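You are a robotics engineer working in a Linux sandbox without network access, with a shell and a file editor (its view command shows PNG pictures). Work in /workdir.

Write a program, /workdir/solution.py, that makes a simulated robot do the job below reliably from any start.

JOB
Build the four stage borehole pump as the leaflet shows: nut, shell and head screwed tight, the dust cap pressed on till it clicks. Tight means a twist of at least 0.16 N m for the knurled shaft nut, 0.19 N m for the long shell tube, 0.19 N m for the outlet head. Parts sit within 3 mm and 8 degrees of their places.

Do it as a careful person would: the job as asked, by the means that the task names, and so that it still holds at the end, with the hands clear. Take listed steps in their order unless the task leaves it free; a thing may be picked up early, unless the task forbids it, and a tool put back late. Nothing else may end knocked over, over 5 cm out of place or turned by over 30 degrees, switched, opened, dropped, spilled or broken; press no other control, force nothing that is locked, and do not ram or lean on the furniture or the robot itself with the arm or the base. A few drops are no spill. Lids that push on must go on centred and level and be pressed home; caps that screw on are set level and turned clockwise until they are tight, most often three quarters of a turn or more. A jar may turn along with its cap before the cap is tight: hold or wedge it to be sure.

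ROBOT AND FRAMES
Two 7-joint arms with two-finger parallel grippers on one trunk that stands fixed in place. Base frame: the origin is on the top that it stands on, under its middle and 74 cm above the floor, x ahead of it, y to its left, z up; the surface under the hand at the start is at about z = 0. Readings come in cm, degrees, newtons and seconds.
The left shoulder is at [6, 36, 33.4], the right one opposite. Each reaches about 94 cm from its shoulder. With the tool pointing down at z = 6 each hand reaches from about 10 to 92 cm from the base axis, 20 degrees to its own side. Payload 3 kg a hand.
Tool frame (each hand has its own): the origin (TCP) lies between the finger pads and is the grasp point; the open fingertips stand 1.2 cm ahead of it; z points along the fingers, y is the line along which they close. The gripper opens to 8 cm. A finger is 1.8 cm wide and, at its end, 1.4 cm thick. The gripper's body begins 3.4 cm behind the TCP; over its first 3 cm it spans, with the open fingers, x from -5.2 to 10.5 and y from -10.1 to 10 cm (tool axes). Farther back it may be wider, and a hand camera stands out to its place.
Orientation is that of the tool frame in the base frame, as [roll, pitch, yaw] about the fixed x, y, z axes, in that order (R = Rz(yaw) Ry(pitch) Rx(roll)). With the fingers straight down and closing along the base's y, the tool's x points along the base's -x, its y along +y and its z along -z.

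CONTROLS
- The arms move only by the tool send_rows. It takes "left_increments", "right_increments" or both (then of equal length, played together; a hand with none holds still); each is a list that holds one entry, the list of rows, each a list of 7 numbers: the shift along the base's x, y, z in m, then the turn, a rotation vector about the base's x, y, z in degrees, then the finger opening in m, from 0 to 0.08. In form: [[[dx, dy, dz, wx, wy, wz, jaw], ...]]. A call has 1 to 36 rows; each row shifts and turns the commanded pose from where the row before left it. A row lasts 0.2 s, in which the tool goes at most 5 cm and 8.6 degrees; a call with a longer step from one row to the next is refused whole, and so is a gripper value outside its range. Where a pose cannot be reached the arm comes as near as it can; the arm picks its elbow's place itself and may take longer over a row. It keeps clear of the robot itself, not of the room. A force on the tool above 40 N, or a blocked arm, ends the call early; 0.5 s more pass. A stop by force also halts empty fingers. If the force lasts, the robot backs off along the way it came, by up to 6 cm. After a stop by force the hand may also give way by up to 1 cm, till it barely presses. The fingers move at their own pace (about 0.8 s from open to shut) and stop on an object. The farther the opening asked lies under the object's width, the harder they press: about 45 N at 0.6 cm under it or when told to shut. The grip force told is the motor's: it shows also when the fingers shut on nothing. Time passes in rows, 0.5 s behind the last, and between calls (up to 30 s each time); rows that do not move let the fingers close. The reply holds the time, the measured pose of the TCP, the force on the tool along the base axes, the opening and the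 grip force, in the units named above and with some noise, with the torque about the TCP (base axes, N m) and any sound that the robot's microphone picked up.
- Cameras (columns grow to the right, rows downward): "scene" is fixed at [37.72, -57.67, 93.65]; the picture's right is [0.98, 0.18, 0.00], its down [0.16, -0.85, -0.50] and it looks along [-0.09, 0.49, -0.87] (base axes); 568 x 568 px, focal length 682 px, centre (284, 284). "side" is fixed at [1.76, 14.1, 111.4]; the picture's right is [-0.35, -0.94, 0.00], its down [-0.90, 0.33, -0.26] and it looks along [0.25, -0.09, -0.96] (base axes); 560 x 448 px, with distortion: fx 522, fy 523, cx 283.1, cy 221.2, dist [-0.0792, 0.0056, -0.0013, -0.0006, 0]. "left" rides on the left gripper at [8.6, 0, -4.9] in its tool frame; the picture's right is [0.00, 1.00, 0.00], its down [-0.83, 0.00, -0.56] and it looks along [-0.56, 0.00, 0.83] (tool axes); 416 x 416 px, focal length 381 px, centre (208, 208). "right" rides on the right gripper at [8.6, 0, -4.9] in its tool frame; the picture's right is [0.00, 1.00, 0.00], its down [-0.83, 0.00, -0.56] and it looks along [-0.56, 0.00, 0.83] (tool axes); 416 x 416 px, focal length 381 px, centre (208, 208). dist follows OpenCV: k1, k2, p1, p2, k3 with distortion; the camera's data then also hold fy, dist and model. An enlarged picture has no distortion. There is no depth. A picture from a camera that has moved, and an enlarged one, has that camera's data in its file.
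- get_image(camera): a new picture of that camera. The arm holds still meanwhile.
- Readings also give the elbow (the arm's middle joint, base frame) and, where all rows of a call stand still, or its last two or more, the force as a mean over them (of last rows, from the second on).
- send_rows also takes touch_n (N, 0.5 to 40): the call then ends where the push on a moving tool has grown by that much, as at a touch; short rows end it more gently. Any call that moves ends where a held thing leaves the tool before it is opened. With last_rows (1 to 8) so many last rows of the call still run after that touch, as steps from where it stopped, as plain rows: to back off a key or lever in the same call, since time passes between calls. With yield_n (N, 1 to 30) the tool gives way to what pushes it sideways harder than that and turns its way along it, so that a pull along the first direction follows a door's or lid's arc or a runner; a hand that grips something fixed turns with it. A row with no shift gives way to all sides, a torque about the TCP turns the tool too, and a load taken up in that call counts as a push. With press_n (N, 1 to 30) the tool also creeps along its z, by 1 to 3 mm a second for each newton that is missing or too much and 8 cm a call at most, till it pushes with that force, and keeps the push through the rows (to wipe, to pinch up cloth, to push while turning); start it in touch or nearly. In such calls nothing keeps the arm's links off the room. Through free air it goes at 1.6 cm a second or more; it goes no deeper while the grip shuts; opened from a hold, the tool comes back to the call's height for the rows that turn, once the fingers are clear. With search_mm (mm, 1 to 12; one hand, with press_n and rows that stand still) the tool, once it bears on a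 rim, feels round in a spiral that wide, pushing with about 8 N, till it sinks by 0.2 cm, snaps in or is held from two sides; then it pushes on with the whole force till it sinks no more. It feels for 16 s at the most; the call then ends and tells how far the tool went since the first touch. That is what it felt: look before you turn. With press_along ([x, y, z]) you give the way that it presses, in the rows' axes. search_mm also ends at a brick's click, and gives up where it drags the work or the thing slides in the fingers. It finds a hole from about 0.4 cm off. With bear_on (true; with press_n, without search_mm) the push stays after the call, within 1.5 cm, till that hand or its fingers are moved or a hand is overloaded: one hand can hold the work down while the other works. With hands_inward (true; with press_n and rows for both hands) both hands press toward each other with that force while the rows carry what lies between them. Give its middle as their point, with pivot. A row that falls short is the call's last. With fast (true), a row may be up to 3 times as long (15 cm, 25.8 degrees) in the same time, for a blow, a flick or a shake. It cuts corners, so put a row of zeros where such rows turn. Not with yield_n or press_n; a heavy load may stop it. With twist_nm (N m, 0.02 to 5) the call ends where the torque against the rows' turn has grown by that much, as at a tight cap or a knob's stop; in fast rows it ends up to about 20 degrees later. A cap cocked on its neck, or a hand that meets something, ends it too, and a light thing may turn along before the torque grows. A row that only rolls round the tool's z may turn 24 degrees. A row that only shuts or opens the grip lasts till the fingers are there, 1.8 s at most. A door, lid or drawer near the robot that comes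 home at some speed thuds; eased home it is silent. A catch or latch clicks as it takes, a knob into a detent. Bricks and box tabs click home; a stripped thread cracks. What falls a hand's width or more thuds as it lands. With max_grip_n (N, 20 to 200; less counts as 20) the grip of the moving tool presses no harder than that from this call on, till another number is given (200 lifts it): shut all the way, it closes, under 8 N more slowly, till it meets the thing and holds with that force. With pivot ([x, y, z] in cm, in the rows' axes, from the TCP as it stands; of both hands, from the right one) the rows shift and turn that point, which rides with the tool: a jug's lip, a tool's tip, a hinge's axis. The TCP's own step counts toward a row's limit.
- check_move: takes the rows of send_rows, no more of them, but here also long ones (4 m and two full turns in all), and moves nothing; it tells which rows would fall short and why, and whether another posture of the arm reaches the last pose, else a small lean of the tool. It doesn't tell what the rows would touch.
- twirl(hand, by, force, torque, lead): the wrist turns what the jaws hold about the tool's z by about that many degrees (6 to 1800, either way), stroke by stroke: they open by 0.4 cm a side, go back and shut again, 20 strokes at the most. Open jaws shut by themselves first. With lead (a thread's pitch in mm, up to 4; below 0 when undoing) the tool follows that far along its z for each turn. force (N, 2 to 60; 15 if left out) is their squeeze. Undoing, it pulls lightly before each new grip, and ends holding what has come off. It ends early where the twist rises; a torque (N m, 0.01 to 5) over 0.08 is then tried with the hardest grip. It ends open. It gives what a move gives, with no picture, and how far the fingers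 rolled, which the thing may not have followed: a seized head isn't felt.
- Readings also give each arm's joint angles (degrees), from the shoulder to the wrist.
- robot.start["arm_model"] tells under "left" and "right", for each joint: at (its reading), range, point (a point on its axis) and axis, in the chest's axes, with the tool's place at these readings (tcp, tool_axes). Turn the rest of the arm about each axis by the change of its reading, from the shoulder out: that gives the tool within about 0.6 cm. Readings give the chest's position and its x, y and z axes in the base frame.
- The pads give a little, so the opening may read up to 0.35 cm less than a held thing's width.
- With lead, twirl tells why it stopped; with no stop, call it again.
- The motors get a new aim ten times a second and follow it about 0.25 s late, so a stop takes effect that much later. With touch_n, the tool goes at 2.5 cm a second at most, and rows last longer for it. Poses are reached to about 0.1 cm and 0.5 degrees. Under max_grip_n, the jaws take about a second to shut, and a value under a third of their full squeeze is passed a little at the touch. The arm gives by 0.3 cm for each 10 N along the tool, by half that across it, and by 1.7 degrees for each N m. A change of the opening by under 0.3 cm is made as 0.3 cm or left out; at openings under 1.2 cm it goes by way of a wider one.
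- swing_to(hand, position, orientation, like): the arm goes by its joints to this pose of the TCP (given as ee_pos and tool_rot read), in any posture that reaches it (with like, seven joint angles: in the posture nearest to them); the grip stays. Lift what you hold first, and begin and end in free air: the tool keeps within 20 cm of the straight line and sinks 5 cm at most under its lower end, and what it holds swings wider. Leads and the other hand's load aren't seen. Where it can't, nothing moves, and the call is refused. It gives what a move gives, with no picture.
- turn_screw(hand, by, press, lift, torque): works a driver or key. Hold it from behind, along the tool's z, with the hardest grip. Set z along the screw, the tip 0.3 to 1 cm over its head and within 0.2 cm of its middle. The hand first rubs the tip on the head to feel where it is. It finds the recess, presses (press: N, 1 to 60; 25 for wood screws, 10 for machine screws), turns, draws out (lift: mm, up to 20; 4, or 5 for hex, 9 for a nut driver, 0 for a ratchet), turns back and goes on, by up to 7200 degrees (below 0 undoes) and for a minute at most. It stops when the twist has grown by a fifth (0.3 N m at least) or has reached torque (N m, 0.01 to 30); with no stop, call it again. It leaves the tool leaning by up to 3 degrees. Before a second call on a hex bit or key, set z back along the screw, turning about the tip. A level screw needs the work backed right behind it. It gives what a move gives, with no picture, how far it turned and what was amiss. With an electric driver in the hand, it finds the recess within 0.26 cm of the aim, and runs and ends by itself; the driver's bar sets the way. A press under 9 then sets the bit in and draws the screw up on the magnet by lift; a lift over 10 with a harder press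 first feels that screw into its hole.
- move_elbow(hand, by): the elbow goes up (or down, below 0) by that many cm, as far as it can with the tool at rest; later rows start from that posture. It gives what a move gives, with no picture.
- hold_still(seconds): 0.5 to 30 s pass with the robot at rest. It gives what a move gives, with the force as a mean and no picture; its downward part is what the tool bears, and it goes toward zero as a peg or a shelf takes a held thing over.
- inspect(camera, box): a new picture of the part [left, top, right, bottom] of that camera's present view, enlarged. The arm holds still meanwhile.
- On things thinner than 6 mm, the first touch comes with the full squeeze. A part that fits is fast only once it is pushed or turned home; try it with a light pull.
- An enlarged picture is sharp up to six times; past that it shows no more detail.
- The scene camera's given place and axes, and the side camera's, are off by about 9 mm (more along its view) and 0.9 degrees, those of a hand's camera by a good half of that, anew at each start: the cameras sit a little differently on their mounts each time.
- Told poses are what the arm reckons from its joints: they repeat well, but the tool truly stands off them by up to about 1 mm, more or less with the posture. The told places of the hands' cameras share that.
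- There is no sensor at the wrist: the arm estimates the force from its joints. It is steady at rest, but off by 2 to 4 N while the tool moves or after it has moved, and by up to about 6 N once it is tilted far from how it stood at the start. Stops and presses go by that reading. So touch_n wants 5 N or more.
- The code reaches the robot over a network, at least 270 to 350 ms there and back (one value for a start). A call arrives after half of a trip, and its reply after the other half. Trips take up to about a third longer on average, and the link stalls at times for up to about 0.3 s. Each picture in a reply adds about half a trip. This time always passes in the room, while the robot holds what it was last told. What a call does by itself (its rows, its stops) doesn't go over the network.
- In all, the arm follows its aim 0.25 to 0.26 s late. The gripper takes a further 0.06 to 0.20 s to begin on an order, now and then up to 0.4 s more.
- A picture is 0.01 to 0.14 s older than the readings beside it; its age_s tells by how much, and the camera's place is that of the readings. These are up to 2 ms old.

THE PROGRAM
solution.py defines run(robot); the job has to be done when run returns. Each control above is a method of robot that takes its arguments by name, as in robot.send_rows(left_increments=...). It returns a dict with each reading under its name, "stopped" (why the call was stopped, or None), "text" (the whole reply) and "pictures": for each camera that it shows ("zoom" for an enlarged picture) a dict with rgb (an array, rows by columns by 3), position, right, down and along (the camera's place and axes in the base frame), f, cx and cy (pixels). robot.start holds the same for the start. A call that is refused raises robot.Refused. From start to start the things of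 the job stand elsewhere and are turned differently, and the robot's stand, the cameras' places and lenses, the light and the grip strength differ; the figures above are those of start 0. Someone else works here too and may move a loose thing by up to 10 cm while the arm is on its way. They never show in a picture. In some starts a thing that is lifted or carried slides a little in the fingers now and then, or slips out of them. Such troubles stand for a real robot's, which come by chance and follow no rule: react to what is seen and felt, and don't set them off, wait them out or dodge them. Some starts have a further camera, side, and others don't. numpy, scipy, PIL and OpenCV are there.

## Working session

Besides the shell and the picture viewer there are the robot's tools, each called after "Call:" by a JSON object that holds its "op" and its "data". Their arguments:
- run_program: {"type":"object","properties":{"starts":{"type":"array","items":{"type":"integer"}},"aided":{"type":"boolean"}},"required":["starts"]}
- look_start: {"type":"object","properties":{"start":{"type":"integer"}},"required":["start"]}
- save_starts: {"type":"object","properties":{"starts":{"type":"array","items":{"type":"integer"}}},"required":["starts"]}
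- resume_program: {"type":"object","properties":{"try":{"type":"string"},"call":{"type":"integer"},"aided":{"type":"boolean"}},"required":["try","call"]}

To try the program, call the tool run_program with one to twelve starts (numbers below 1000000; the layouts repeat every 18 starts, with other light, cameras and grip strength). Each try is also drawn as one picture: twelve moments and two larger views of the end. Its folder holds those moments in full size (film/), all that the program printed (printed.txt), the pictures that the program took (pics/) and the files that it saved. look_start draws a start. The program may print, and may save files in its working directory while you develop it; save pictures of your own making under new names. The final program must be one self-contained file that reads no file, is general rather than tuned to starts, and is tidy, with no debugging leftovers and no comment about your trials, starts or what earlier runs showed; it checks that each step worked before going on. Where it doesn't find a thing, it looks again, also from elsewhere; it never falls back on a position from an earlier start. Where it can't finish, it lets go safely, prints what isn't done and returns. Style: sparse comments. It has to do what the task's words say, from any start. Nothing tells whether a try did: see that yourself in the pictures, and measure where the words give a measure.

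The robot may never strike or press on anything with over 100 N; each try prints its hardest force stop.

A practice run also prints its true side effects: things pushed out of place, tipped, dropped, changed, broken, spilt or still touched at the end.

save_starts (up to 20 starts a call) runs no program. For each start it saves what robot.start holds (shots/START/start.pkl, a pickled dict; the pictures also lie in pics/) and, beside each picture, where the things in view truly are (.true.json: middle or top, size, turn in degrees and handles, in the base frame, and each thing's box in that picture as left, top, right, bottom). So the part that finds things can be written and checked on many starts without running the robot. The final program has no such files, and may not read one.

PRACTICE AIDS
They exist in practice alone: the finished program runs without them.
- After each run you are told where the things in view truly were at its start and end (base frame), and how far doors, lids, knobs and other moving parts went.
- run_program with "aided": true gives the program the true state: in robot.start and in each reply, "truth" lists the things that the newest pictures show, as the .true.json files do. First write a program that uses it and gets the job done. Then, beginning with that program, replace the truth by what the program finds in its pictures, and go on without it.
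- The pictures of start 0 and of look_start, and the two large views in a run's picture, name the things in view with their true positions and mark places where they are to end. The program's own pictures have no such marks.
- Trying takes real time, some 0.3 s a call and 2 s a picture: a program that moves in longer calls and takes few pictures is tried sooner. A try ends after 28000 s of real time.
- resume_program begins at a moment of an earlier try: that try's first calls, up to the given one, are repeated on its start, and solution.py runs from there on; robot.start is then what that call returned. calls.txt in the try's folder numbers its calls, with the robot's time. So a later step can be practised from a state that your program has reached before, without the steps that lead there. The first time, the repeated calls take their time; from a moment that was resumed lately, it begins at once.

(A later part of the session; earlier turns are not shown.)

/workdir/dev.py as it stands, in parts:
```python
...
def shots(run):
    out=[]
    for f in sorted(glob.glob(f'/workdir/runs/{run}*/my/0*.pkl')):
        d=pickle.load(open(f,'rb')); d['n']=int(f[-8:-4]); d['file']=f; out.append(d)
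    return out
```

```bash
cd /workdir; cat src/i_hands.py src/j_job.py
```

```text
# ---------------------------------------------------------------- picking and placing

# Leans of the hand with what each costs. At 45 degrees the shaft passes the palm, so a part can be lowered far down it.
LEVEL = {0: 0.0}
STEEP = {0: 0.0, 20: 0.6, -20: 0.6, 32: 1.0, -27: 1.2, 45: 1.2, 50: 1.6, 55: 2.0}
DEEP = {45: 0.0, 50: 0.6, 55: 1.5, 0: 2.5, 20: 3.0, -20: 3.0, 32: 3.2, -27: 3.5}
HOVER, LIFT = 8.0, 1.5


def grasp_pose(thing, yaw, lean):
    R = downward(yaw, lean)
    pad = R @ [-0.7 * np.clip(lean / 40, -1, 1), 0, 1.2]
    tip = 1.2 * abs(R[2, 2]) + 0.9 * abs(R[2, 0])
    foot = thing.p[2] if thing.upright() else 0.0
    return (thing.middle() - pad) * [1, 1, 0] + (foot + GRIPS[thing.kind][1] + tip) * UP, R


def opening_for(thing):
    return min(GRIPS[thing.kind][0] + 1.8, 8.0)


class Hands(Eyes):
    def __init__(self, robot):
        super().__init__(robot)
        self.hand, self.held = 'right', None

    def use(self, hand):
        super().use(hand)
        self.hand = hand

    def approach(self, hand, q, thing, opening):
        """The posture at which a clear way to the grasp at q begins, or None."""
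        arm = self.arms[hand]
        p, R, _ = arm.shape(q)
        rise = arm.follow(q, p + LIFT * UP, R)
        for steep in (0, 0.7, 3) if rise is not None else ():
            way = arm.follow(rise[-1], p + LIFT * UP + (HOVER - LIFT) * unit(steep * UP - R[:, 2]), R)
            if way is not None and self.gaps(hand, way, thing, opening, True)[0].min() > 0.4:
                return way[-1]
        return None

    def best_grasp(self, thing, leans, banned, hands=HANDS, limit=np.inf):
        """The handiest grasp under a limit of cost, as (cost, hand, yaw, lean, posture above it), or None."""
        best, opening = None, opening_for(thing)
        yaws = range(0, 360, 10)
        if not thing.upright():
            yaws = np.degrees(np.arctan2(thing.R[1, 2], thing.R[0, 2])) + np.array([0, 180])
        for (lean, extra), yaw in itertools.product(leans.items(), yaws):
            p, R = grasp_pose(thing, yaw, lean)
            if extra > limit or self.room.hand_gap(placed(hand_balls(opening), p, R), thing) < 0.25:
                continue
            for hand in hands:
                if any(hand == h and lean == tilt and abs(wrap(yaw - turned)) < 20 for h, turned, tilt in banned):
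                    continue
                postures, costs = self.postures(hand, p, R, 0.25, skip=thing, opening=opening, alone=True)
                for q, cost in zip(postures[:6:2], costs[:6:2] + extra + 0.3 * (hand != self.hand)):
                    above = self.approach(hand, q, thing, opening) if cost < limit else None
                    if above is not None:
                        best, limit = (cost, hand, yaw, lean, above), cost
        return best

    def locate(self, thing, picture):
        """Refines where a thing on the bench is; returns how well the picture bears it out."""
        if thing.upright():
            starts = [[*thing.p[:2], 0, yaw] for yaw in (range(0, 60, 12) if thing.kind == 'impeller' else [0])]

            def pose(x):
                return x[:3], turn([0, 0, x[3]])
        else:
            starts = [[*thing.middle()[:2], thing.shape.radius, 0]]

            def pose(x):
                R = turn([0, 0, x[3]]) @ thing.R
                return x[:3] - R[:, 2] * thing.shape.height / 2, R
        edges = sight(picture, thing.shape, pose)
        x, support = max((fit([edges], x, [1, 1, 0.03, 20], (0.4, 0.25, 0.15, 0.08, 0.04, 0.03)) for x in starts), key=lambda f: f[1])
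        print('located', thing.kind, x.round(2), round(support, 2))
        if support > 0.4:
            thing.p, thing.R = pose(x)
        return support

    def reachable(self, hand, *places):
        shifts = np.diff([self.aim[hand][0], *places], axis=0) / 100
        rows = [[*shift.tolist(), 0, 0, 0, min(self.jaw[hand], 8) / 100] for shift in shifts]
        return 'fall short' not in self.robot.check_move(**{hand + '_increments': [rows]})['text']

    def holds(self, hand, thing):
        return abs(self.width(hand) + 0.2 - GRIPS[thing.kind][0]) < 0.5 and self.last[hand + '_finger_force'] > 8

    def take(self, thing, grasp):
        """One try at a grasp; returns None when the thing is in hand, else what was amiss."""
        _, hand, yaw, lean, above = grasp
        self.use(hand)
        self.grip(hand, opening_for(thing))
        self.travel(hand, above)
        picture = self.snap(hand, thing.middle(), np.hypot(thing.shape.radius, thing.shape.height / 2) + 1.5)
        if self.locate(thing, picture) <= 0.4:
            return 'unseen'
        if not thing.upright():
            yaw += wrap(np.degrees(np.arctan2(thing.R[1, 2], thing.R[0, 2])) - yaw, 180)
        p, R = grasp_pose(thing, yaw, lean)
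        hover, goal = self.aim[hand][0], p + picture.drift
        if not self.reachable(hand, goal + LIFT * UP, goal):
            return 'barred'
        if self.line(hand, goal + LIFT * UP, R, 1.0, touch_n=9) or self.line(hand, goal, R, 0.5, touch_n=9):
            self.line(hand, hover)
            return 'blocked'
        self.trim(hand, goal, R)
        self.grip(hand, 0, max_grip_n=200)
        if self.holds(hand, thing):
            self.rows(hand, [np.r_[LIFT / 3 * UP, 0, 0, 0]] * 3)
        if self.holds(hand, thing):
            self.line(hand, hover, step=1.5)
        if not self.holds(hand, thing):
            self.grip(hand, opening_for(thing))
            self.line(hand, hover)
            return 'lost'
        self.room.things.remove(thing)
        thing.p, thing.R = (thing.p - p) @ R, R.T @ thing.R
        self.held, self.load[hand] = thing, thing.balls()
        return None

    def in_hand(self, picture):
        """Refines how the held part sits between the fingers."""
        thing, (p, R) = self.held, picture.tool
        half = thing.shape.height / 2

        def seat(x):
            Q = turn([x[3], x[4], 0]) @ thing.R @ turn([0, 0, x[5]])
            return thing.middle() + x[:3] - half * Q[:, 2], Q

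        edges = sight(picture, thing.shape, lambda x: (p + R @ seat(x)[0], R @ seat(x)[1]))
        x, support = fit([edges], np.zeros(6), [0.2, 0.05, 0.02, 0.5, 1, 8], (0.15, 0.1, 0.06, 0.04, 0.025, 0.02))
        slid, better = fit([edges], np.zeros(6), [0.5, 0.05, 0.5, 1, 8, 8], (0.3, 0.2, 0.15, 0.1, 0.06, 0.04, 0.025, 0.02))
        print('   loose', slid.round(2), round(better, 2))
        if better > support + 0.06:
            x, support = slid, better
        print('in hand', thing.kind, x.round(2), round(support, 2))
        if support > 0.35:
            thing.p, thing.R = seat(x)
        return support

    def pose_for(self, foot, yaw):
        """The tool pose near a yaw that has the held part upright with its foot at a place."""
        thing = self.held
        R = downward(yaw)
        axis = R @ thing.R[:, 2]
        R = turn(unit(np.cross(axis, UP)) * np.degrees(np.arccos(np.clip(axis[2], -1, 1)))) @ R
        if thing.kind == 'impeller':
            x, y, _ = R @ thing.R[:, 0]
            R = turn([0, 0, wrap(self.base_yaw + self.phase - np.degrees(np.arctan2(y, x)), 60)]) @ R
        return foot - R @ thing.p, R

    def bring(self, foot, depth):
        """Carries the held part to where it can be lowered by depth from a place; returns the tool's yaw there."""
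        hand, best = self.hand, None
        arm = self.arms[hand]
        for yaw in range(0, 360, 20):
            p, R = self.pose_for(foot, yaw)
            postures, costs = self.postures(hand, p, R, 0.2)
            for q, cost in zip(postures[:6:2], costs[:6:2] + np.abs(postures[:6:2] - self.joints(hand)).max(1) / 150):
                way = arm.follow(q, p - depth * UP, R) if best is None or cost < best[0] else None
                if way is not None and self.sweep_gap(way) > 0.5:
                    cost += strain(arm, way[-1]) / 2
                    best = (cost, yaw, q) if best is None or cost < best[0] else best
        if best is None:
            raise Trouble(f'the {hand} hand cannot bring the {self.held.kind} to {np.round(foot)}')
        self.travel(hand, best[2])
        return best[1]

    def sweep_gap(self, way):
        """Clearance of postures at the pump, which the hand and its load may come near."""
        pump, load = self.room.pump, self.load[self.hand]
        self.room.pump, self.load[self.hand] = pump[:1], None
        gap = self.gaps(self.hand, way)[0].min()
        self.room.pump, self.load[self.hand] = pump, load
        return gap

    def let_go(self, opening):
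        self.grip(self.hand, opening)
        self.held = self.load[self.hand] = None


# ---------------------------------------------------------------- the job

STACK = ([('sleeve', 3.0)] + [(kind, SEAT + rise + STAGE * stage) for stage in range(4)
                              for kind, rise in (('bowl', 0), ('impeller', 0.5), ('diffuser', 1.4))] + [('bearing', SEAT + 4 * STAGE)])


class Fitter(Hands):
    def __init__(self, robot):
        super().__init__(robot)
        self.fitted, self.pump = [], None

    def note(self, *parts):
        self.fitted += parts
        self.pump = pump_shape(self.fitted, self.phase)
        x, y, _ = self.base[self.hand]
        tops = [(x, y, SHAPES[kind].radius + 0.1, z + SHAPES[kind].height) for kind, z in self.fitted[-3:]]
        self.room.pump = [(x, y, 7.8, 1.2), (x, y, 2.85, 7), (x, y, 0.55, SHAFT_TOP)] + tops

    def fetch(self, kind, leans):
        banned = {}
        for _ in range(8):
            best = None
            for thing in [thing for thing in self.room.things if thing.kind == kind]:
                grasp = self.best_grasp(thing, leans, banned.get(thing, ()), limit=best[1][0] if best else np.inf)
                best = (thing, grasp) if grasp else best
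            if best is None:
                raise Trouble(f'no way to take a {kind}')
            thing, grasp = best
            print('==', kind, thing.p.round(1), np.round(grasp[0], 2), grasp[1:4], grasp[4].round())
            amiss = self.take(thing, grasp)
            if amiss is None:
                return
            print('amiss', amiss)
            if amiss in ('barred', 'blocked'):
                banned.setdefault(thing, []).append(grasp[1:4])
        raise Trouble(f'could not take a {kind}')

    def pump_sight(self, picture, *covers):
        return sight(picture, self.pump, lambda x: (self.base[self.hand] + x[:3], turn([0, 0, self.base_yaw])), *covers)

    def align(self, height, yaw):
        """Looks at the held part and the pump, and puts the part's foot on the axis; returns the tool's place for a foot at 0."""
        hand, thing = self.hand, self.held
        picture = self.snap(hand)
        self.in_hand(picture)
        p, R = picture.tool
        edges = self.pump_sight(picture, (thing.shape, p + R @ thing.p, R @ thing.R))
        shift, support = fit([edges], np.zeros(3), [0.06, 0.06, 0.02], (0.12, 0.08, 0.05, 0.03))
        print('pump', shift.round(2), round(support, 2))
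        p, R = self.pose_for(self.base[hand] + shift * (support > 0.25) + picture.drift, yaw)
        self.line(hand, p + height * UP, R)
        self.trim(hand, p + height * UP, R)
        return p

    def sink(self, zero, height, step, force=7):
        """Lowers the held part's foot to a height or till it touches; returns how high it is then."""
        hand = self.hand
        self.line(hand, self.aim[hand][0] - (self.pose(hand)[0][2] - zero[2] - height) * UP, step=step, touch_n=force)
        return self.pose(hand)[0][2] - zero[2]

    def lowest(self, seat):
        """How far down the shaft the held part's foot goes before it is let go: the shaft's tip must not meet the hand."""
        seat += 0.9 if self.held.kind == 'impeller' else 0.35
        for z in np.arange(SHAFT_TOP, seat, -0.1):
            p, R = self.pose_for((z - 0.1) * UP, 0)
            if post_gaps(placed(HAND_BALLS, p, R), [(0, 0, 0.5, SHAFT_TOP)]).min() < 0.05:
                return z
        return seat

    def measure(self, kind, seat):
        """Looks from two sides at a part on the pump; returns its shift, its tilt and how well the pictures bear that out."""
        hand, shape = self.hand, SHAPES[kind]
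        base = self.base[hand]
        top, pictures = base + (seat + shape.height / 2) * UP, []
        bearings = np.arange(0, 360, 20)
        for _ in range(2):
            self.vantage(hand, top, max(17, self.pump.height - seat + 13), (48, 56), bearings)
            pictures.append(self.snap(hand, top, max(5.5, shape.height / 2 + 2)))
            bearings = yaw_of(self.pose(hand)[1]) + np.array([-110, -90, -70, 70, 90, 110])
        upright = turn([0, 0, self.base_yaw + self.phase])

        def pose(x):
            R = turn([x[6], x[7], 0]) @ upright @ turn([0, 0, x[8]])
            return top + x[:3] + x[3:6] - R[:, 2] * shape.height / 2, R

        own = [sight(picture, shape, pose, (self.pump, base, np.eye(3))) for picture in pictures]
        rest = [self.pump_sight(picture, (shape, *pose(np.zeros(9)))) for picture in pictures]
        x, _ = fit(own + rest, np.zeros(9), [0.06, 0.06, 0.03, 0.4, 0.4, 0.4, 6, 6, 8], (0.2, 0.12, 0.07, 0.04, 0.03))
        support = np.concatenate([edges.support for edges in own]).mean()
        print('measured', kind, x.round(2), round(support, 2))
        return x[3:6], np.hypot(x[6], x[7]), support

    def thread_on(self, kind, seat):
        self.fetch(kind, DEEP if seat < 11.5 and kind != 'impeller' else STEEP)
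        hand, clear = self.hand, SHAFT_TOP + 0.5
        yaw = self.bring(self.base[hand] + (SHAFT_TOP + 3) * UP, SHAFT_TOP + 3 - self.lowest(seat))
        zero = self.align(clear, yaw)
        low = self.lowest(seat)
        reached = self.sink(zero, max(low, HEX_TOP - 1.2), 0.25)
        if reached > low + 0.2 and not self.last['stopped']:
            reached = self.sink(zero, low, 0.5)
        print('lowered', kind, 'seat', seat, 'low', round(low, 2), 'at', round(reached, 2), bool(self.last['stopped']))
        self.let_go(opening_for(self.held) - 0.6)
        self.line(hand, zero + (clear + 2) * UP)
        self.measure(kind, seat)
        self.note((kind, seat))
```

```bash
cd /workdir; cat dev.py xp2.py solution.py lib.py fake.py show.py
```

```text
import os,glob,pickle,time,sys,numpy as np,cv2
def source():
    return ''.join(open(f).read() for f in sorted(glob.glob('/workdir/src/*.py')))
def load(g):
    g.setdefault('LEAFLET_SLOPE',np.radians(64)); g.setdefault('LEAFLET_HEIGHT',29)
    for f in sorted(glob.glob('/workdir/src/*.py')): exec(compile(open(f).read(),f,'exec'),g)
KNOWN=('t:','left_','right_','chest ','left joints','right joints')
def tofile():
    os.makedirs('my',exist_ok=True); out=sys.stdout; sys.stdout=open('my/log.txt','w',buffering=1); return out
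class Spy:
    """Logs every call and keeps the pictures."""
    def __init__(s,robot,quiet=False,calls=400,seconds=900):
        s.calls=calls; s.seconds=seconds; s.tries=0; import signal; signal.signal(signal.SIGALRM,lambda *a:sys.exit('HARNESS: real time is up')); signal.alarm(seconds+120)
        s.robot=robot; s.start=robot.start; s.Refused=robot.Refused; s.n=0; s.last=robot.start; s.tag=''; s.quiet=quiet; s.t0=time.time()
        os.makedirs('my',exist_ok=True); pickle.dump(robot.start,open('my/start.pkl','wb'))
    def __getattr__(s,name):
        def f(**k):
            s.tries+=1
            if s.tries>s.calls or time.time()-s.t0>s.seconds: sys.exit('HARNESS: budget used up')
            try: r=getattr(s.robot,name)(**k)
            except s.Refused as e:
                print('  REFUSED',name,e,{a:np.round(b,1).tolist() for a,b in k.items() if a in('position','orientation','like')},s.last.get(k.get('hand','left')+'_joint angles')); raise
            s.n+=1
            if name in('get_image','inspect'):
                pic=list(r['pictures'].values())[0]; s.truth=r.get('truth')
                pickle.dump(dict(tag=s.tag,cam=k['camera'],pic=pic,r={a:b for a,b in s.last.items() if a not in('pictures','arm_model')},truth=r.get('truth')),open(f'my/{s.n:04d}.pkl','wb'))
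                print(f'  [{s.n}] {name} {k["camera"]} {s.tag}'); return r
            if name=='check_move':
                print(f'  [{s.n}] check',r['text'][:200]); return r
            s.last=r
            h=k.get('hand') or ('left' if 'left_increments' in k else 'right' if 'right_increments' in k else getattr(s,'_h','left')) 
            s.__dict__['_h']=h
            o={a:b for a,b in k.items() if a not in('hand','left_increments','right_increments','position','orientation','like')}
            e=''
            if 'like' in k: e=f"dq {np.abs(np.array(k['like'])-r[h+'_joint angles']).max():.0f}"
            if name=='send_rows':
                a=np.array(k[h+'_increments'][0]); e=f"n{len(a)} d{(a[:,:3].sum(0)*100).round(2).tolist()} w{a[:,3:6].sum(0).round(1).tolist()} j{a[-1,6]*100:.1f}"
            print(f"  [{s.n}] {r['t']} {name} {h[0]} {e} {o or ''} -> {r[h+'_ee_pos']} {r[h+'_tool_rot']} F{r[h+'_contact_force']} Tz{r[h+'_wrist_torque'][2]} w{r[h+'_grip_width']} {r[h+'_finger_force']}")
            for l in r['text'].split('\n'):
                if not l.startswith(KNOWN) and 'so far' not in l: print('      >>',l)
            sys.stdout.flush()
            return r
        if name.startswith('_'): raise AttributeError(name)
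        return f
def shots(run):
    out=[]
    for f in sorted(glob.glob(f'/workdir/runs/{run}*/my/0*.pkl')):
        d=pickle.load(open(f,'rb')); d['n']=int(f[-8:-4]); d['file']=f; out.append(d)
    return out
# development: known parts instead of the survey
import pickle
np.set_printoptions(precision=2,suppress=True,linewidth=170)
NAMES={'strainer sleeve':'sleeve','stage bowl':'bowl','stage impeller':'impeller','diffuser plate':'diffuser','top bearing':'bearing','knurled shaft nut':'nut','check valve':'valve'}
def lying(kind,x,y,yaw):
    R=turn([0,0,yaw])@turn([0,90,0]); S=SHAPES[kind]; return Thing(kind,np.array([x,y,S.radius])-R[:,2]*S.height/2,R)
def known(layout):
    L=pickle.load(open('/tmp/layouts.pkl','rb'))[layout]
    T=[Thing(NAMES[t['name']],[*t['centre'][:2],0]) for t in L]
    if layout==0: T+=[lying('tube',34.2,36.35,20),Thing('head',[26.8,-8.9,0]),Thing('cap',[45.8,14.8,0])]
    return T
def start0(robot,gone=(),fitted=()):
    robot.start['arm_model']=pickle.load(open('/workdir/runs/007_start0/my/start.pkl','rb'))['arm_model']
    b=Fitter(robot); b.room.things=[t for t in known(0) if t.kind not in gone]
    C=pickle.load(open('/tmp/cal.pkl','rb')); b.base={h:C[h][:3].copy() for h in HANDS}; b.mount={h:C[h][3:] for h in HANDS}
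    b.room.wall_y=61; b.room.leaflet=(53,-18,26); b.phase=0; b.note(*fitted); return b
def truth(b):
    for t in sorted(b.robot.truth or [],key=lambda t:-t.get('centre',[0,0,0])[2]):
        c=t.get('centre')
        if c and np.hypot(*(c-b.base['right'])[:2])<4: print('    TRUE',t['name'],c,t['yaw'],t['tilt']); break
import sys; sys.path.insert(0,'/workdir')
import dev; dev.load(globals()); exec(open('/workdir/xp2.py').read())
def run(robot):
    con=dev.tofile(); robot=dev.Spy(robot,calls=700,seconds=1500); b=start0(robot); b.phase=None
    for h in ('left','right'):
        b.mount[h]=np.zeros(6); robot.tag='cal'; b.calibrate(h,np.array([38.9,3.6,0]))
    b.note(); pickle.dump((b.base,b.mount,b.base_yaw,b.phase),open('cal.pkl','wb'))
    for kind,seat in STACK:
        robot.tag=kind; b.thread_on(kind,seat); truth(b)
    b.park(b.hand); b.call('hold_still',seconds=.5)
import dev; dev.load(globals()); exec(open('/workdir/xp2.py').read())
from vis import *; from mont import montage
def pic(d,mount):
    return Picture(d['pic'],np.array(mount),d['r'][d['cam']+'_grip_width'])
def get(run,n): return [d for d in dev.shots(run) if d['n']==n][0]
# kinematic stand-in for planning tests
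class Fake:
    class Refused(Exception): pass
    def __init__(s,start,verbose=False):
        s.start=start; s.state={k:v for k,v in start.items() if k not in('pictures','truth')}; s.arms={h:Arm(start,h) for h in HANDS}; s.n=0; s.verbose=verbose; s.tag=''
        for h in HANDS: s.set(h,np.array(start[h+'_joint angles']))
    def set(s,h,q):
        p,R,_=s.arms[h].shape(q); s.state=dict(s.state,**{h+'_joint angles':q,h+'_ee_pos':p,h+'_tool_rot':Rotation.from_matrix(R).as_euler('xyz',degrees=True)}); s.n+=1
        if s.verbose: print('   ',h,p.round(0),q.round(0))
        return s.state
    def swing_to(s,hand,position,orientation,like): return s.set(hand,np.array(like))
    def hold_still(s,seconds): return s.state
    def send_rows(s,**k):
        h='left' if 'left_increments' in k else 'right'; rows=np.array(k[h+'_increments'][0]); q=np.array(s.state[h+'_joint angles']); p,R,_=s.arms[h].shape(q)
        way=s.arms[h].follow(q,p+100*rows[:,:3].sum(0),turn(rows[:,3:6].sum(0))@R); assert way is not None
        s.state[h+'_grip_width']=rows[-1,6]*100
        return s.set(h,way[-1])
import dev,cv2,numpy as np,sys,re
from mont import montage
run,pat=sys.argv[1],sys.argv[2]; cols=int(sys.argv[3]) if len(sys.argv)>3 else 4; size=int(sys.argv[4]) if len(sys.argv)>4 else 350
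S=[d for d in dev.shots(run) if re.search(pat,f"{d['n']}:{d['tag']}")]
def im(d,g=1.3):
    a=d['pic']['rgb'][...,::-1]; a=(255*(a/255.)**(1/g)).astype('u1').copy(); cv2.putText(a,f"{d['n']} {d['tag']}",(4,16),0,.6,(0,255,255),2); return a
print(len(S)); montage([im(d) for d in S[:30]],'v/a.png',cols,size)
```

```bash
cd /workdir; ls runs; grep -v "^  \[\|>> stopped in\|   loose\|^located" runs/020_start0/my/log.txt | tail -50; cat vis.py mont.py
```

```text
002_start0
003_start0
004_start0
005_start0
006_start0
007_start0
008_start0
009_start0
010_start0
011_start0
012_start0
013_start0
014_start0
015_start0
015_start1
015_start2
015_start3
015_start4
015_start5
016_start0
017_start0
018_start0
019_start0
020_start0
measured impeller [ 0.02  0.    0.05 -0.03 -0.02  0.02 -0.86  0.32 -1.25] 0.59
    TRUE stage impeller [38.5, 4.0, 8.2] 29.0 0
== diffuser [ 41.3 -17.5   0. ] 0.83 ('right', 50, 45) [ 35.  32.  -1. 114. -11.  78.  -9.]
in hand diffuser [-0.03 -0.03 -0.03  0.01 -0.77 -0.04] 0.71
pump [ 0.06  0.07 -0.  ] 0.65
lowered diffuser seat 8.2 low 8.55 at 8.57 False
measured diffuser [ 0.01  0.02  0.01  0.03  0.03 -0.02  0.18 -0.03  0.01] 0.67
    TRUE diffuser plate [38.5, 4.0, 8.7] -14.0 0
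== bowl [11.4 -8.1  0. ] 1.38 ('right', 10, 45) [-15.  29.  64. 153.   5.  49.  39.]
amiss lost
== bowl [11.3 -8.1  0.1] 1.36 ('right', 10, 45) [-16.  29.  64. 153.   5.  49.  39.]
in hand bowl [ 0.01 -0.03 -0.    0.05  0.32 -0.  ] 0.71
pump [ 0.07  0.07 -0.  ] 0.66
lowered bowl seat 9.0 low 9.35 at 9.37 False
measured bowl [ 0.01  0.    0.03  0.04  0.04 -0.02 -0.27 -0.09  0.03] 0.67
    TRUE stage bowl [38.6, 4.1, 9.8] 132.0 0
== impeller [ 27.2 -25.3   0. ] 0.57 ('left', 280, 0) [ 72.  35.  -1. 105.   1.  40. -10.]
in hand impeller [ 0.12 -0.03 -0.13 -0.13  0.91 -0.57] 0.6
pump [0.03 0.02 0.  ] 0.59
lowered impeller seat 9.5 low 13.5 at 15.81 True
measured impeller [ 0.04  0.03  0.02 -0.01 -0.05  0.02 -0.22  0.82 -0.1 ] 0.52
    TRUE stage impeller [38.5, 4.0, 10.4] -148.0 0
== diffuser [36.2 25.2  0. ] 0.57 ('left', 340, 45) [ 20.  24.   0. 128.  -0.  72.  -0.]
in hand diffuser [-0.01 -0.02 -0.03  0.04 -0.74 -0.04] 0.58
pump [ 0.01 -0.03 -0.  ] 0.56
lowered diffuser seat 10.399999999999999 low 10.75 at 10.68 False
measured diffuser [ 0.03  0.03  0.01 -0.01  0.    0.01 -0.18  0.07 -0.01] 0.71
    TRUE diffuser plate [38.5, 4.0, 10.9] 94.0 0
== bowl [11.3  6.8  0. ] 2.58 ('left', 350, 45) [-12.  29.  62. 151.   6.  49.  39.]
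in hand bowl [-0.03 -0.02 -0.15 -0.62  0.38  0.  ] 0.67
pump [ 0.05 -0.04 -0.  ] 0.52
lowered bowl seat 11.2 low 11.55 at 11.52 False
measured bowl [ 0.01  0.03  0.01 -0.01 -0.06 -0.01  0.27  0.41 -0.05] 0.64
    TRUE stage bowl [38.5, 4.0, 12.0] -176.0 0
== impeller [ 37.9 -36.4   0. ] 0.65 ('left', 110, 20) [  66.   48.    1.   88.    2.   24. -186.]
amiss lost
== impeller [ 37.9 -36.5   0. ] 0.65 ('left', 110, 20) [  65.   48.    1.   88.    2.   24. -186.]
amiss unseen
== impeller [ 37.9 -36.5   0. ] 0.65 ('left', 110, 20) [  65.   48.    1.   88.    2.   24. -186.]
amiss unseen
== impeller [ 37.9 -36.5   0. ] 0.65 ('left', 110, 20) [  65.   48.    1.   88.    2.   24. -186.]
amiss unseen
== impeller [ 37.9 -36.5   0. ] 0.65 ('left', 110, 20) [  65.   48.    1.   88.    2.   24. -186.]
amiss unseen
== impeller [ 37.9 -36.5   0. ] 0.65 ('left', 110, 20) [  65.   48.    1.   88.    2.   24. -186.]
amiss unseen
== impeller [ 37.9 -36.5   0. ] 0.65 ('left', 110, 20) [  65.   48.    1.   88.    2.   24. -186.]
amiss unseen
== impeller [ 37.9 -36.5   0. ] 0.65 ('left', 110, 20) [  65.   48.    1.   88.    2.   24. -186.]
amiss unseen
import numpy as np,cv2
def proj(p,P):
    d=P-p['position']; z=d@p['along']; return p['cx']+p['f']*(d@p['right'])/z,p['cy']+p['f']*(d@p['down'])/z
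def plane(pic,o,a,b,ra,rb,S,step,gain=1):
    A,B=np.meshgrid(np.arange(ra[0],ra[1],1/S),np.arange(rb[1],rb[0],-1/S))
    u,v=proj(pic,np.array(o)+A[...,None]*np.array(a)+B[...,None]*np.array(b))
    im=cv2.remap(pic['rgb'][...,::-1].copy(),u.astype('f')-.5,v.astype('f')-.5,2)
    im=(255*(im/255.)**(1/gain)).astype('u1')
    ov=im.copy()
    for x in np.arange(np.ceil(ra[0]),ra[1],step): cv2.line(ov,(int((x-ra[0])*S),0),(int((x-ra[0])*S),3000),(0,255,255),1); cv2.putText(im,f'{x:g}',(int((x-ra[0])*S),12),0,.4,(0,0,255))
    for y in np.arange(np.ceil(rb[0]),rb[1],step): cv2.line(ov,(0,int((rb[1]-y)*S)),(3000,int((rb[1]-y)*S)),(0,255,255),1); cv2.putText(im,f'{y:g}',(0,int((rb[1]-y)*S)),0,.4,(0,0,255))
    return cv2.addWeighted(im,.75,ov,.25,0)
def draw(sight,x,k=1.5,gain=1):
    im=cv2.resize(sight.picture.rgb[...,::-1],None,fx=k,fy=k,interpolation=cv2.INTER_CUBIC)
    im=(255*(im/255.)**(1/gain)).astype('u1')
    for p,s in zip(sight.pixels(x),sight.support):
        u,v=(p+.5)*k-.5
        cv2.circle(im,(int(u*16),int(v*16)),16,(0,255,0) if s>.3 else (0,0,255),-1,cv2.LINE_AA,4)
    return im
import sys, cv2, numpy as np
def montage(files, out, cols=3, size=None, rot=False, label=True):
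    ims=[]
    for f in files:
        im=cv2.imread(f) if isinstance(f,str) else f.copy()
        if size: im=cv2.resize(im,(size,size),interpolation=cv2.INTER_CUBIC if size>im.shape[0] else cv2.INTER_AREA)
        if rot: im=np.ascontiguousarray(im[::-1,::-1])
        if label and isinstance(f,str): cv2.putText(im,f.split('/')[-1][:-4],(3,14),0,0.45,(0,255,255),1)
        ims.append(im)
    H=max(i.shape[0] for i in ims); W=max(i.shape[1] for i in ims)
    ims=[cv2.copyMakeBorder(i,0,H-i.shape[0],0,W-i.shape[1],0) for i in ims]
    while len(ims)%cols: ims.append(np.zeros_like(ims[0]))
    cv2.imwrite(out,np.vstack([np.hstack(ims[i:i+cols]) for i in range(0,len(ims),cols)]))
if __name__=='__main__':
    out,cols,size=sys.argv[1],int(sys.argv[2]),int(sys.argv[3])
    montage(sys.argv[4:],out,cols,abs(size) or None,size<0)
```

View /workdir/start0/pics/000_scene.png

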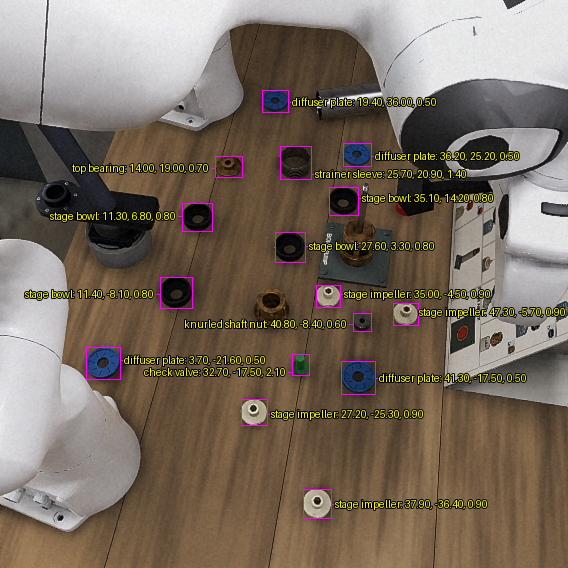

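```bash
cd /workdir; grep -n -B22 -A3 "amiss lost" runs/020_start0/my/log.txt | cut -c1-260
```

```text
178-  [145] 271.4 hold_still r  {'seconds': 0.5} -> [35.31, -1.43, 22.08] [-179.9, 7.7, -119.7] F[0.1, -0.3, -1.2] Tz0.21 w6.07 0.1
179-  [146] inspect right diffuser
180-  [147] 275.2 swing_to r dq 13  -> [42.36, -0.82, 22.05] [-179.9, 7.8, -49.8] F[1.6, -1.8, -0.7] Tz0.3 w6.07 0.0
181-  [148] 276.6 hold_still r  {'seconds': 0.5} -> [42.36, -0.81, 22.06] [-179.9, 7.8, -49.9] F[1.5, -1.8, -0.6] Tz0.31 w6.07 0.0
182-  [149] inspect right diffuser
183-measured diffuser [ 0.01  0.02  0.01  0.03  0.03 -0.02  0.18 -0.03  0.01] 0.67
184-    TRUE diffuser plate [38.5, 4.0, 8.7] -14.0 0
185-== bowl [11.4 -8.1  0. ] 1.38 ('right', 10, 45) [-15.  29.  64. 153.   5.  49.  39.]
186-  [150] 280.3 send_rows r n1 d[0.0, 0.0, 0.0] w[0.0, 0.0, 0.0] j6.7  -> [42.36, -0.81, 22.05] [-179.9, 7.8, -49.9] F[1.5, -1.8, -0.6] Tz0.34 w6.67 0.1
187-  [151] 285.1 swing_to r dq 2  -> [23.27, -7.84, 10.94] [179.9, -45.2, -169.9] F[1.6, -1.7, -2.5] Tz0.07 w6.67 0.1
188-  [152] 286.5 send_rows r n3 d[-6.97, 0.62, -3.0] w[0.0, 0.0, 0.0] j6.7  -> [16.28, -7.22, 7.94] [179.9, -45.2, -169.8] F[0.8, -2.2, -1.6] Tz0.03 w6.67 0.1
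189-  [153] 287.9 hold_still r  {'seconds': 0.5} -> [16.28, -7.22, 7.93] [179.8, -45.2, -169.8] F[0.6, -2.4, -1.6] Tz0.04 w6.67 0.0
190-  [154] inspect right bowl
191-located bowl [11.3  -8.14  0.07 -1.49] 0.71
192-  [155] check every row is in reach
193-  [156] 292.6 send_rows r n7 d[-4.55, -0.81, -4.51] w[0.0, 0.0, 0.0] j6.7 {'touch_n': 9} -> [11.72, -8.09, 3.5] [179.8, -45.2, -169.8] F[2.1, -0.3, 1.0] Tz0.29 w6.67 0.2
194-  [157] 294.1 send_rows r n3 d[0.0, 0.0, -1.5] w[-0.0, 0.0, -0.0] j6.7 {'touch_n': 9} -> [11.74, -8.12, 1.89] [179.8, -45.2, -169.8] F[1.5, -2.5, 0.6] Tz0.18 w6.67 0.1
195-  [158] 295.4 send_rows r n1 d[-0.01, 0.05, 0.02] w[-0.1, -0.2, -0.0] j6.7  -> [11.72, -8.02, 1.94] [179.8, -45.2, -169.8] F[1.3, -2.9, -0.2] Tz0.07 w6.67 0.0
196-  [159] 297.4 send_rows r n1 d[0.0, 0.0, 0.0] w[0.0, 0.0, 0.0] j0.0 {'max_grip_n': 200} -> [11.71, -8.06, 1.94] [179.8, -44.8, -169.9] F[0.7, -1.8, -0.4] Tz0.08 w4.78 45.3
197-  [160] 298.9 send_rows r n3 d[0.0, 0.0, 1.5] w[0.0, 0.0, 0.0] j0.0  -> [11.74, -8.02, 3.47] [179.9, -44.8, -169.9] F[1.1, -2.6, 0.0] Tz-0.06 w4.78 0.1
198-  [161] 300.6 send_rows r n1 d[0.0, 0.0, 0.0] w[0.0, 0.0, 0.0] j6.7  -> [11.73, -8.01, 3.46] [179.9, -44.8, -169.9] F[0.9, -2.6, -0.1] Tz-0.04 w6.77 0.0
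199-  [162] 302.1 send_rows r n3 d[4.56, 0.76, 4.49] w[0.0, 0.0, 0.0] j6.7  -> [16.21, -7.28, 8.0] [179.8, -44.7, -169.9] F[0.8, -1.6, -1.6] Tz0.15 w6.77 0.1
200:amiss lost
201-== bowl [11.3 -8.1  0.1] 1.36 ('right', 10, 45) [-16.  29.  64. 153.   5.  49.  39.]
202-  [163] 304.0 send_rows r n1 d[0.0, 0.0, 0.0] w[0.0, 0.0, 0.0] j6.7  -> [16.2, -7.27, 7.99] [179.8, -44.8, -169.9] F[1.0, -1.6, -1.4] Tz0.14 w6.77 0.1
203-  [164] 305.1 send_rows r n1 d[-0.1, -0.04, 0.07] w[0.1, 0.2, 0.0] j6.7  -> [16.2, -7.27, 7.99] [179.8, -44.8, -169.9] F[0.9, -1.6, -1.4] Tz0.16 w6.77 0.0
--
340-  [271] 504.2 hold_still l  {'seconds': 0.5} -> [35.26, 6.69, 23.15] [179.9, 7.7, 140.2] F[-0.7, -0.5, -0.9] Tz0.15 w6.08 0.1
341-  [272] inspect left bowl
342-  [273] 508.0 swing_to l dq 5  -> [34.85, 1.83, 23.18] [-180.0, 7.9, -149.9] F[-0.3, 1.1, -0.5] Tz-0.11 w6.08 0.1
343-  [274] 509.4 hold_still l  {'seconds': 0.5} -> [34.85, 1.84, 23.19] [180.0, 7.8, -150.0] F[-0.3, 1.2, -0.4] Tz-0.09 w6.08 0.0
344-  [275] inspect left bowl
345-measured bowl [ 0.01  0.03  0.01 -0.01 -0.06 -0.01  0.27  0.41 -0.05] 0.64
346-    TRUE stage bowl [38.5, 4.0, 12.0] -176.0 0
347-== impeller [ 37.9 -36.4   0. ] 0.65 ('left', 110, 20) [  66.   48.    1.   88.    2.   24. -186.]
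348-  [276] 514.1 send_rows l n1 d[0.0, 0.0, 0.0] w[0.0, 0.0, 0.0] j3.4  -> [34.85, 1.84, 23.19] [180.0, 7.8, -150.0] F[-0.4, 1.1, -0.6] Tz-0.11 w3.38 0.0
349-  [277] 521.6 swing_to l dq 5  -> [37.13, -34.26, 9.88] [-179.9, -20.3, -70.0] F[-0.8, 0.9, -0.4] Tz0.02 w3.38 0.1
350-  [278] 523.0 hold_still l  {'seconds': 0.5} -> [37.13, -34.24, 9.87] [-179.9, -20.2, -70.0] F[-0.7, 1.0, -0.4] Tz0.01 w3.38 0.1
351-  [279] inspect left impeller
352-located impeller [ 37.95 -36.48   0.05   4.61] 0.66
353-  [280] check every row is in reach
354-  [281] 528.2 send_rows l n7 d[0.81, -2.14, -6.07] w[0.0, 0.0, -0.0] j3.4 {'touch_n': 9} -> [37.95, -36.38, 3.67] [-179.9, -20.1, -70.0] F[-1.7, 1.6, -0.1] Tz0.05 w3.38 0.0
355-  [282] 529.9 send_rows l n4 d[-0.0, 0.0, -1.5] w[-0.0, -0.0, 0.0] j3.4 {'touch_n': 9} -> [37.98, -36.41, 2.17] [-179.9, -20.1, -70.0] F[-1.5, 1.2, 2.4] Tz0.08 w3.38 0.1
356-  [283] 531.0 send_rows l n1 d[-0.05, 0.03, 0.04] w[0.0, 0.1, -0.0] j3.4  -> [37.85, -36.33, 2.18] [-179.9, -20.1, -70.0] F[-1.2, 1.2, 1.2] Tz0.07 w3.38 0.0
357-  [284] 532.1 send_rows l n1 d[0.05, -0.03, 0.04] w[0.0, 0.1, -0.0] j3.4  -> [37.98, -36.42, 2.25] [-179.9, -20.1, -70.0] F[-0.7, 1.6, 1.4] Tz-0.07 w3.38 0.0
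358-  [285] 533.2 send_rows l n1 d[-0.05, 0.04, -0.02] w[0.0, 0.1, -0.0] j3.4  -> [37.9, -36.36, 2.27] [179.8, -19.7, -69.9] F[-1.4, 0.6, -1.6] Tz0.08 w3.38 0.0
359-  [286] 534.8 send_rows l n1 d[0.0, 0.0, 0.0] w[0.0, 0.0, 0.0] j0.0 {'max_grip_n': 200} -> [37.87, -36.35, 2.22] [179.8, -19.7, -69.9] F[-1.4, 0.4, -0.5] Tz0.03 w0.0 34.8
360-  [287] 536.3 send_rows l n1 d[0.0, 0.0, 0.0] w[0.0, 0.0, 0.0] j3.4  -> [37.89, -36.35, 2.22] [179.8, -19.7, -69.9] F[-1.2, 0.4, -0.5] Tz0.05 w3.4 0.1
361-  [288] 537.8 send_rows l n3 d[-0.76, 2.11, 7.51] w[0.0, 0.0, 0.0] j3.4  -> [37.14, -34.21, 9.69] [179.8, -19.7, -69.9] F[-1.5, 1.8, 0.7] Tz0.07 w3.4 0.1
362:amiss lost
363-== impeller [ 37.9 -36.5   0. ] 0.65 ('left', 110, 20) [  65.   48.    1.   88.    2.   24. -186.]
364-  [289] 540.5 send_rows l n1 d[0.0, 0.0, 0.0] w[0.0, 0.0, 0.0] j3.4  -> [37.15, -34.26, 9.72] [179.8, -19.7, -69.9] F[-1.1, 2.0, 1.2] Tz0.05 w3.4 0.1
365-  [290] 541.6 send_rows l n1 d[0.05, -0.08, 0.05] w[-0.1, -0.3, 0.1] j3.4  -> [37.17, -34.4, 9.83] [179.8, -19.7, -69.9] F[-3.7, 1.6, -1.1] Tz0.05 w3.4 0.0
```

```bash
cd /workdir; ls v | head -50; python3 - <<'E'
import sys; sys.path.insert(0,'.')
import dev,collections
for r in range(2,21):
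    S=dev.shots('%03d'%r)
    print(r,dict(collections.Counter(d['tag'] for d in S)))
E
grep -n "" runs/020_start0/calls.txt | sed -n 270,280p | cut -c1-150
```

```text
a.png
b.png
c.png
scenes0.png
scenes1.png
scenes2.png
2 {}
3 {}
4 {}
5 {'left_all0': 1, 'left_top0': 1, 'left_mid0': 1, 'left_all1': 1, 'left_top1': 1, 'left_mid1': 1, 'left_all2': 1, 'left_top2': 1, 'left_mid2': 1, 'left_all3': 1, 'left_top3': 1, 'left_mid3': 1, 'left_all4': 1, 'left_top4': 1, 'left_mid4': 1, 'left_all5': 1, 'left_top5': 1, 'left_mid5': 1, 'left_all6': 1, 'left_top6': 1, 'left_mid6': 1, 'left_all8': 1, 'left_top8': 1, 'left_mid8': 1, 'left_all9': 1, 'left_top9': 1, 'left_mid9': 1, 'left_all10': 1, 'left_top10': 1, 'left_mid10': 1, 'right_all0': 1, 'right_top0': 1, 'right_mid0': 1, 'right_all1': 1, 'right_top1': 1, 'right_mid1': 1, 'right_all2': 1, 'right_top2': 1, 'right_mid2': 1, 'right_all3': 1, 'right_top3': 1, 'right_mid3': 1, 'right_all4': 1, 'right_top4': 1, 'right_mid4': 1, 'right_all5': 1, 'right_top5': 1, 'right_mid5': 1, 'right_all6': 1, 'right_top6': 1, 'right_mid6': 1, 'right_all7': 1, 'right_top7': 1, 'right_mid7': 1, 'right_all9': 1, 'right_top9': 1, 'right_mid9': 1, 'right_all10': 1, 'right_top10': 1, 'right_mid10': 1, 'sleeve_85': 1, 'sleeve_50': 1, 'sleeve_22': 1, 'bowl_85': 1, 'bowl_50': 1, 'bowl_22': 1, 'diff_85': 1, 'diff_50': 1, 'diff_22': 1, 'cap_85': 1, 'cap_50': 1, 'cap_22': 1, 'imp_85': 1, 'imp_50': 1, 'imp_22': 1, 'valve_85': 1, 'valve_50': 1, 'valve_22': 1, 'nut_85': 1, 'nut_50': 1, 'nut_22': 1, 'head_85': 1, 'head_50': 1, 'head_22': 1, 'bear_85': 1, 'bear_50': 1, 'bear_22': 1, 'tube_0': 1, 'tube_-160': 1, 'tube_180': 1}
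6 {'over_sleeve': 1}
7 {'over_sleeve': 1, 'held_sleeve': 1, 'after_sleeve': 1, 'over_bowl': 1, 'held_bowl': 1, 'after_bowl': 1, 'over_impeller': 1, 'held_impeller': 1, 'after_impeller': 1, 'over_diffuser': 1}
8 {'closed': 2, 'lift0': 2, 'lift1': 2, 'lift2': 1, 'lift3': 1, 'lift4': 1}
9 {'over_diffuser': 2, 'held_diffuser': 2, 'after_diffuser': 2, 'over_bowl': 2, 'held_bowl': 2, 'after_bowl': 2, 'over_impeller': 1, 'held_impeller': 1, 'after_impeller': 1}
10 {}
11 {}
12 {}
13 {'over_impeller': 1, 'held_impeller': 1, 'after_impeller': 1, 'over_diffuser': 2}
14 {}
15 {'survey_42_-14': 6, 'survey_44_-42': 6, 'survey_16_-44': 6, 'survey_10_-14': 6, 'survey_12_14': 6, 'survey_42_14': 6, 'survey_44_42': 6, 'survey_22_42': 6}
16 {}
17 {}
18 {'cal': 8}
19 {'cal': 8, 'sleeve': 2, 'after_sleeve': 1, 'bowl': 8, 'after_bowl': 4, 'impeller': 8, 'after_impeller': 4, 'diffuser': 9, 'after_diffuser': 4, 'bearing': 2, 'after_bearing': 1}
20 {'cal': 8, 'sleeve': 4, 'bowl': 13, 'impeller': 16, 'diffuser': 8}
270:270 502.9 s swing_to
271:271 504.2 s hold_still
272:272 504.6 s inspect
273:273 508.0 s swing_to
274:274 509.4 s hold_still
275:275 509.9 s inspect
276:276 514.1 s send_rows
277:277 521.6 s swing_to
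278:278 523.0 s hold_still
279:279 523.4 s inspect
280:280 524.7 s check_move
```

```bash
cd /workdir; python3 show.py 005 "head_|cap_|valve_|nut_|tube_" 5 300
```

```text
15
```

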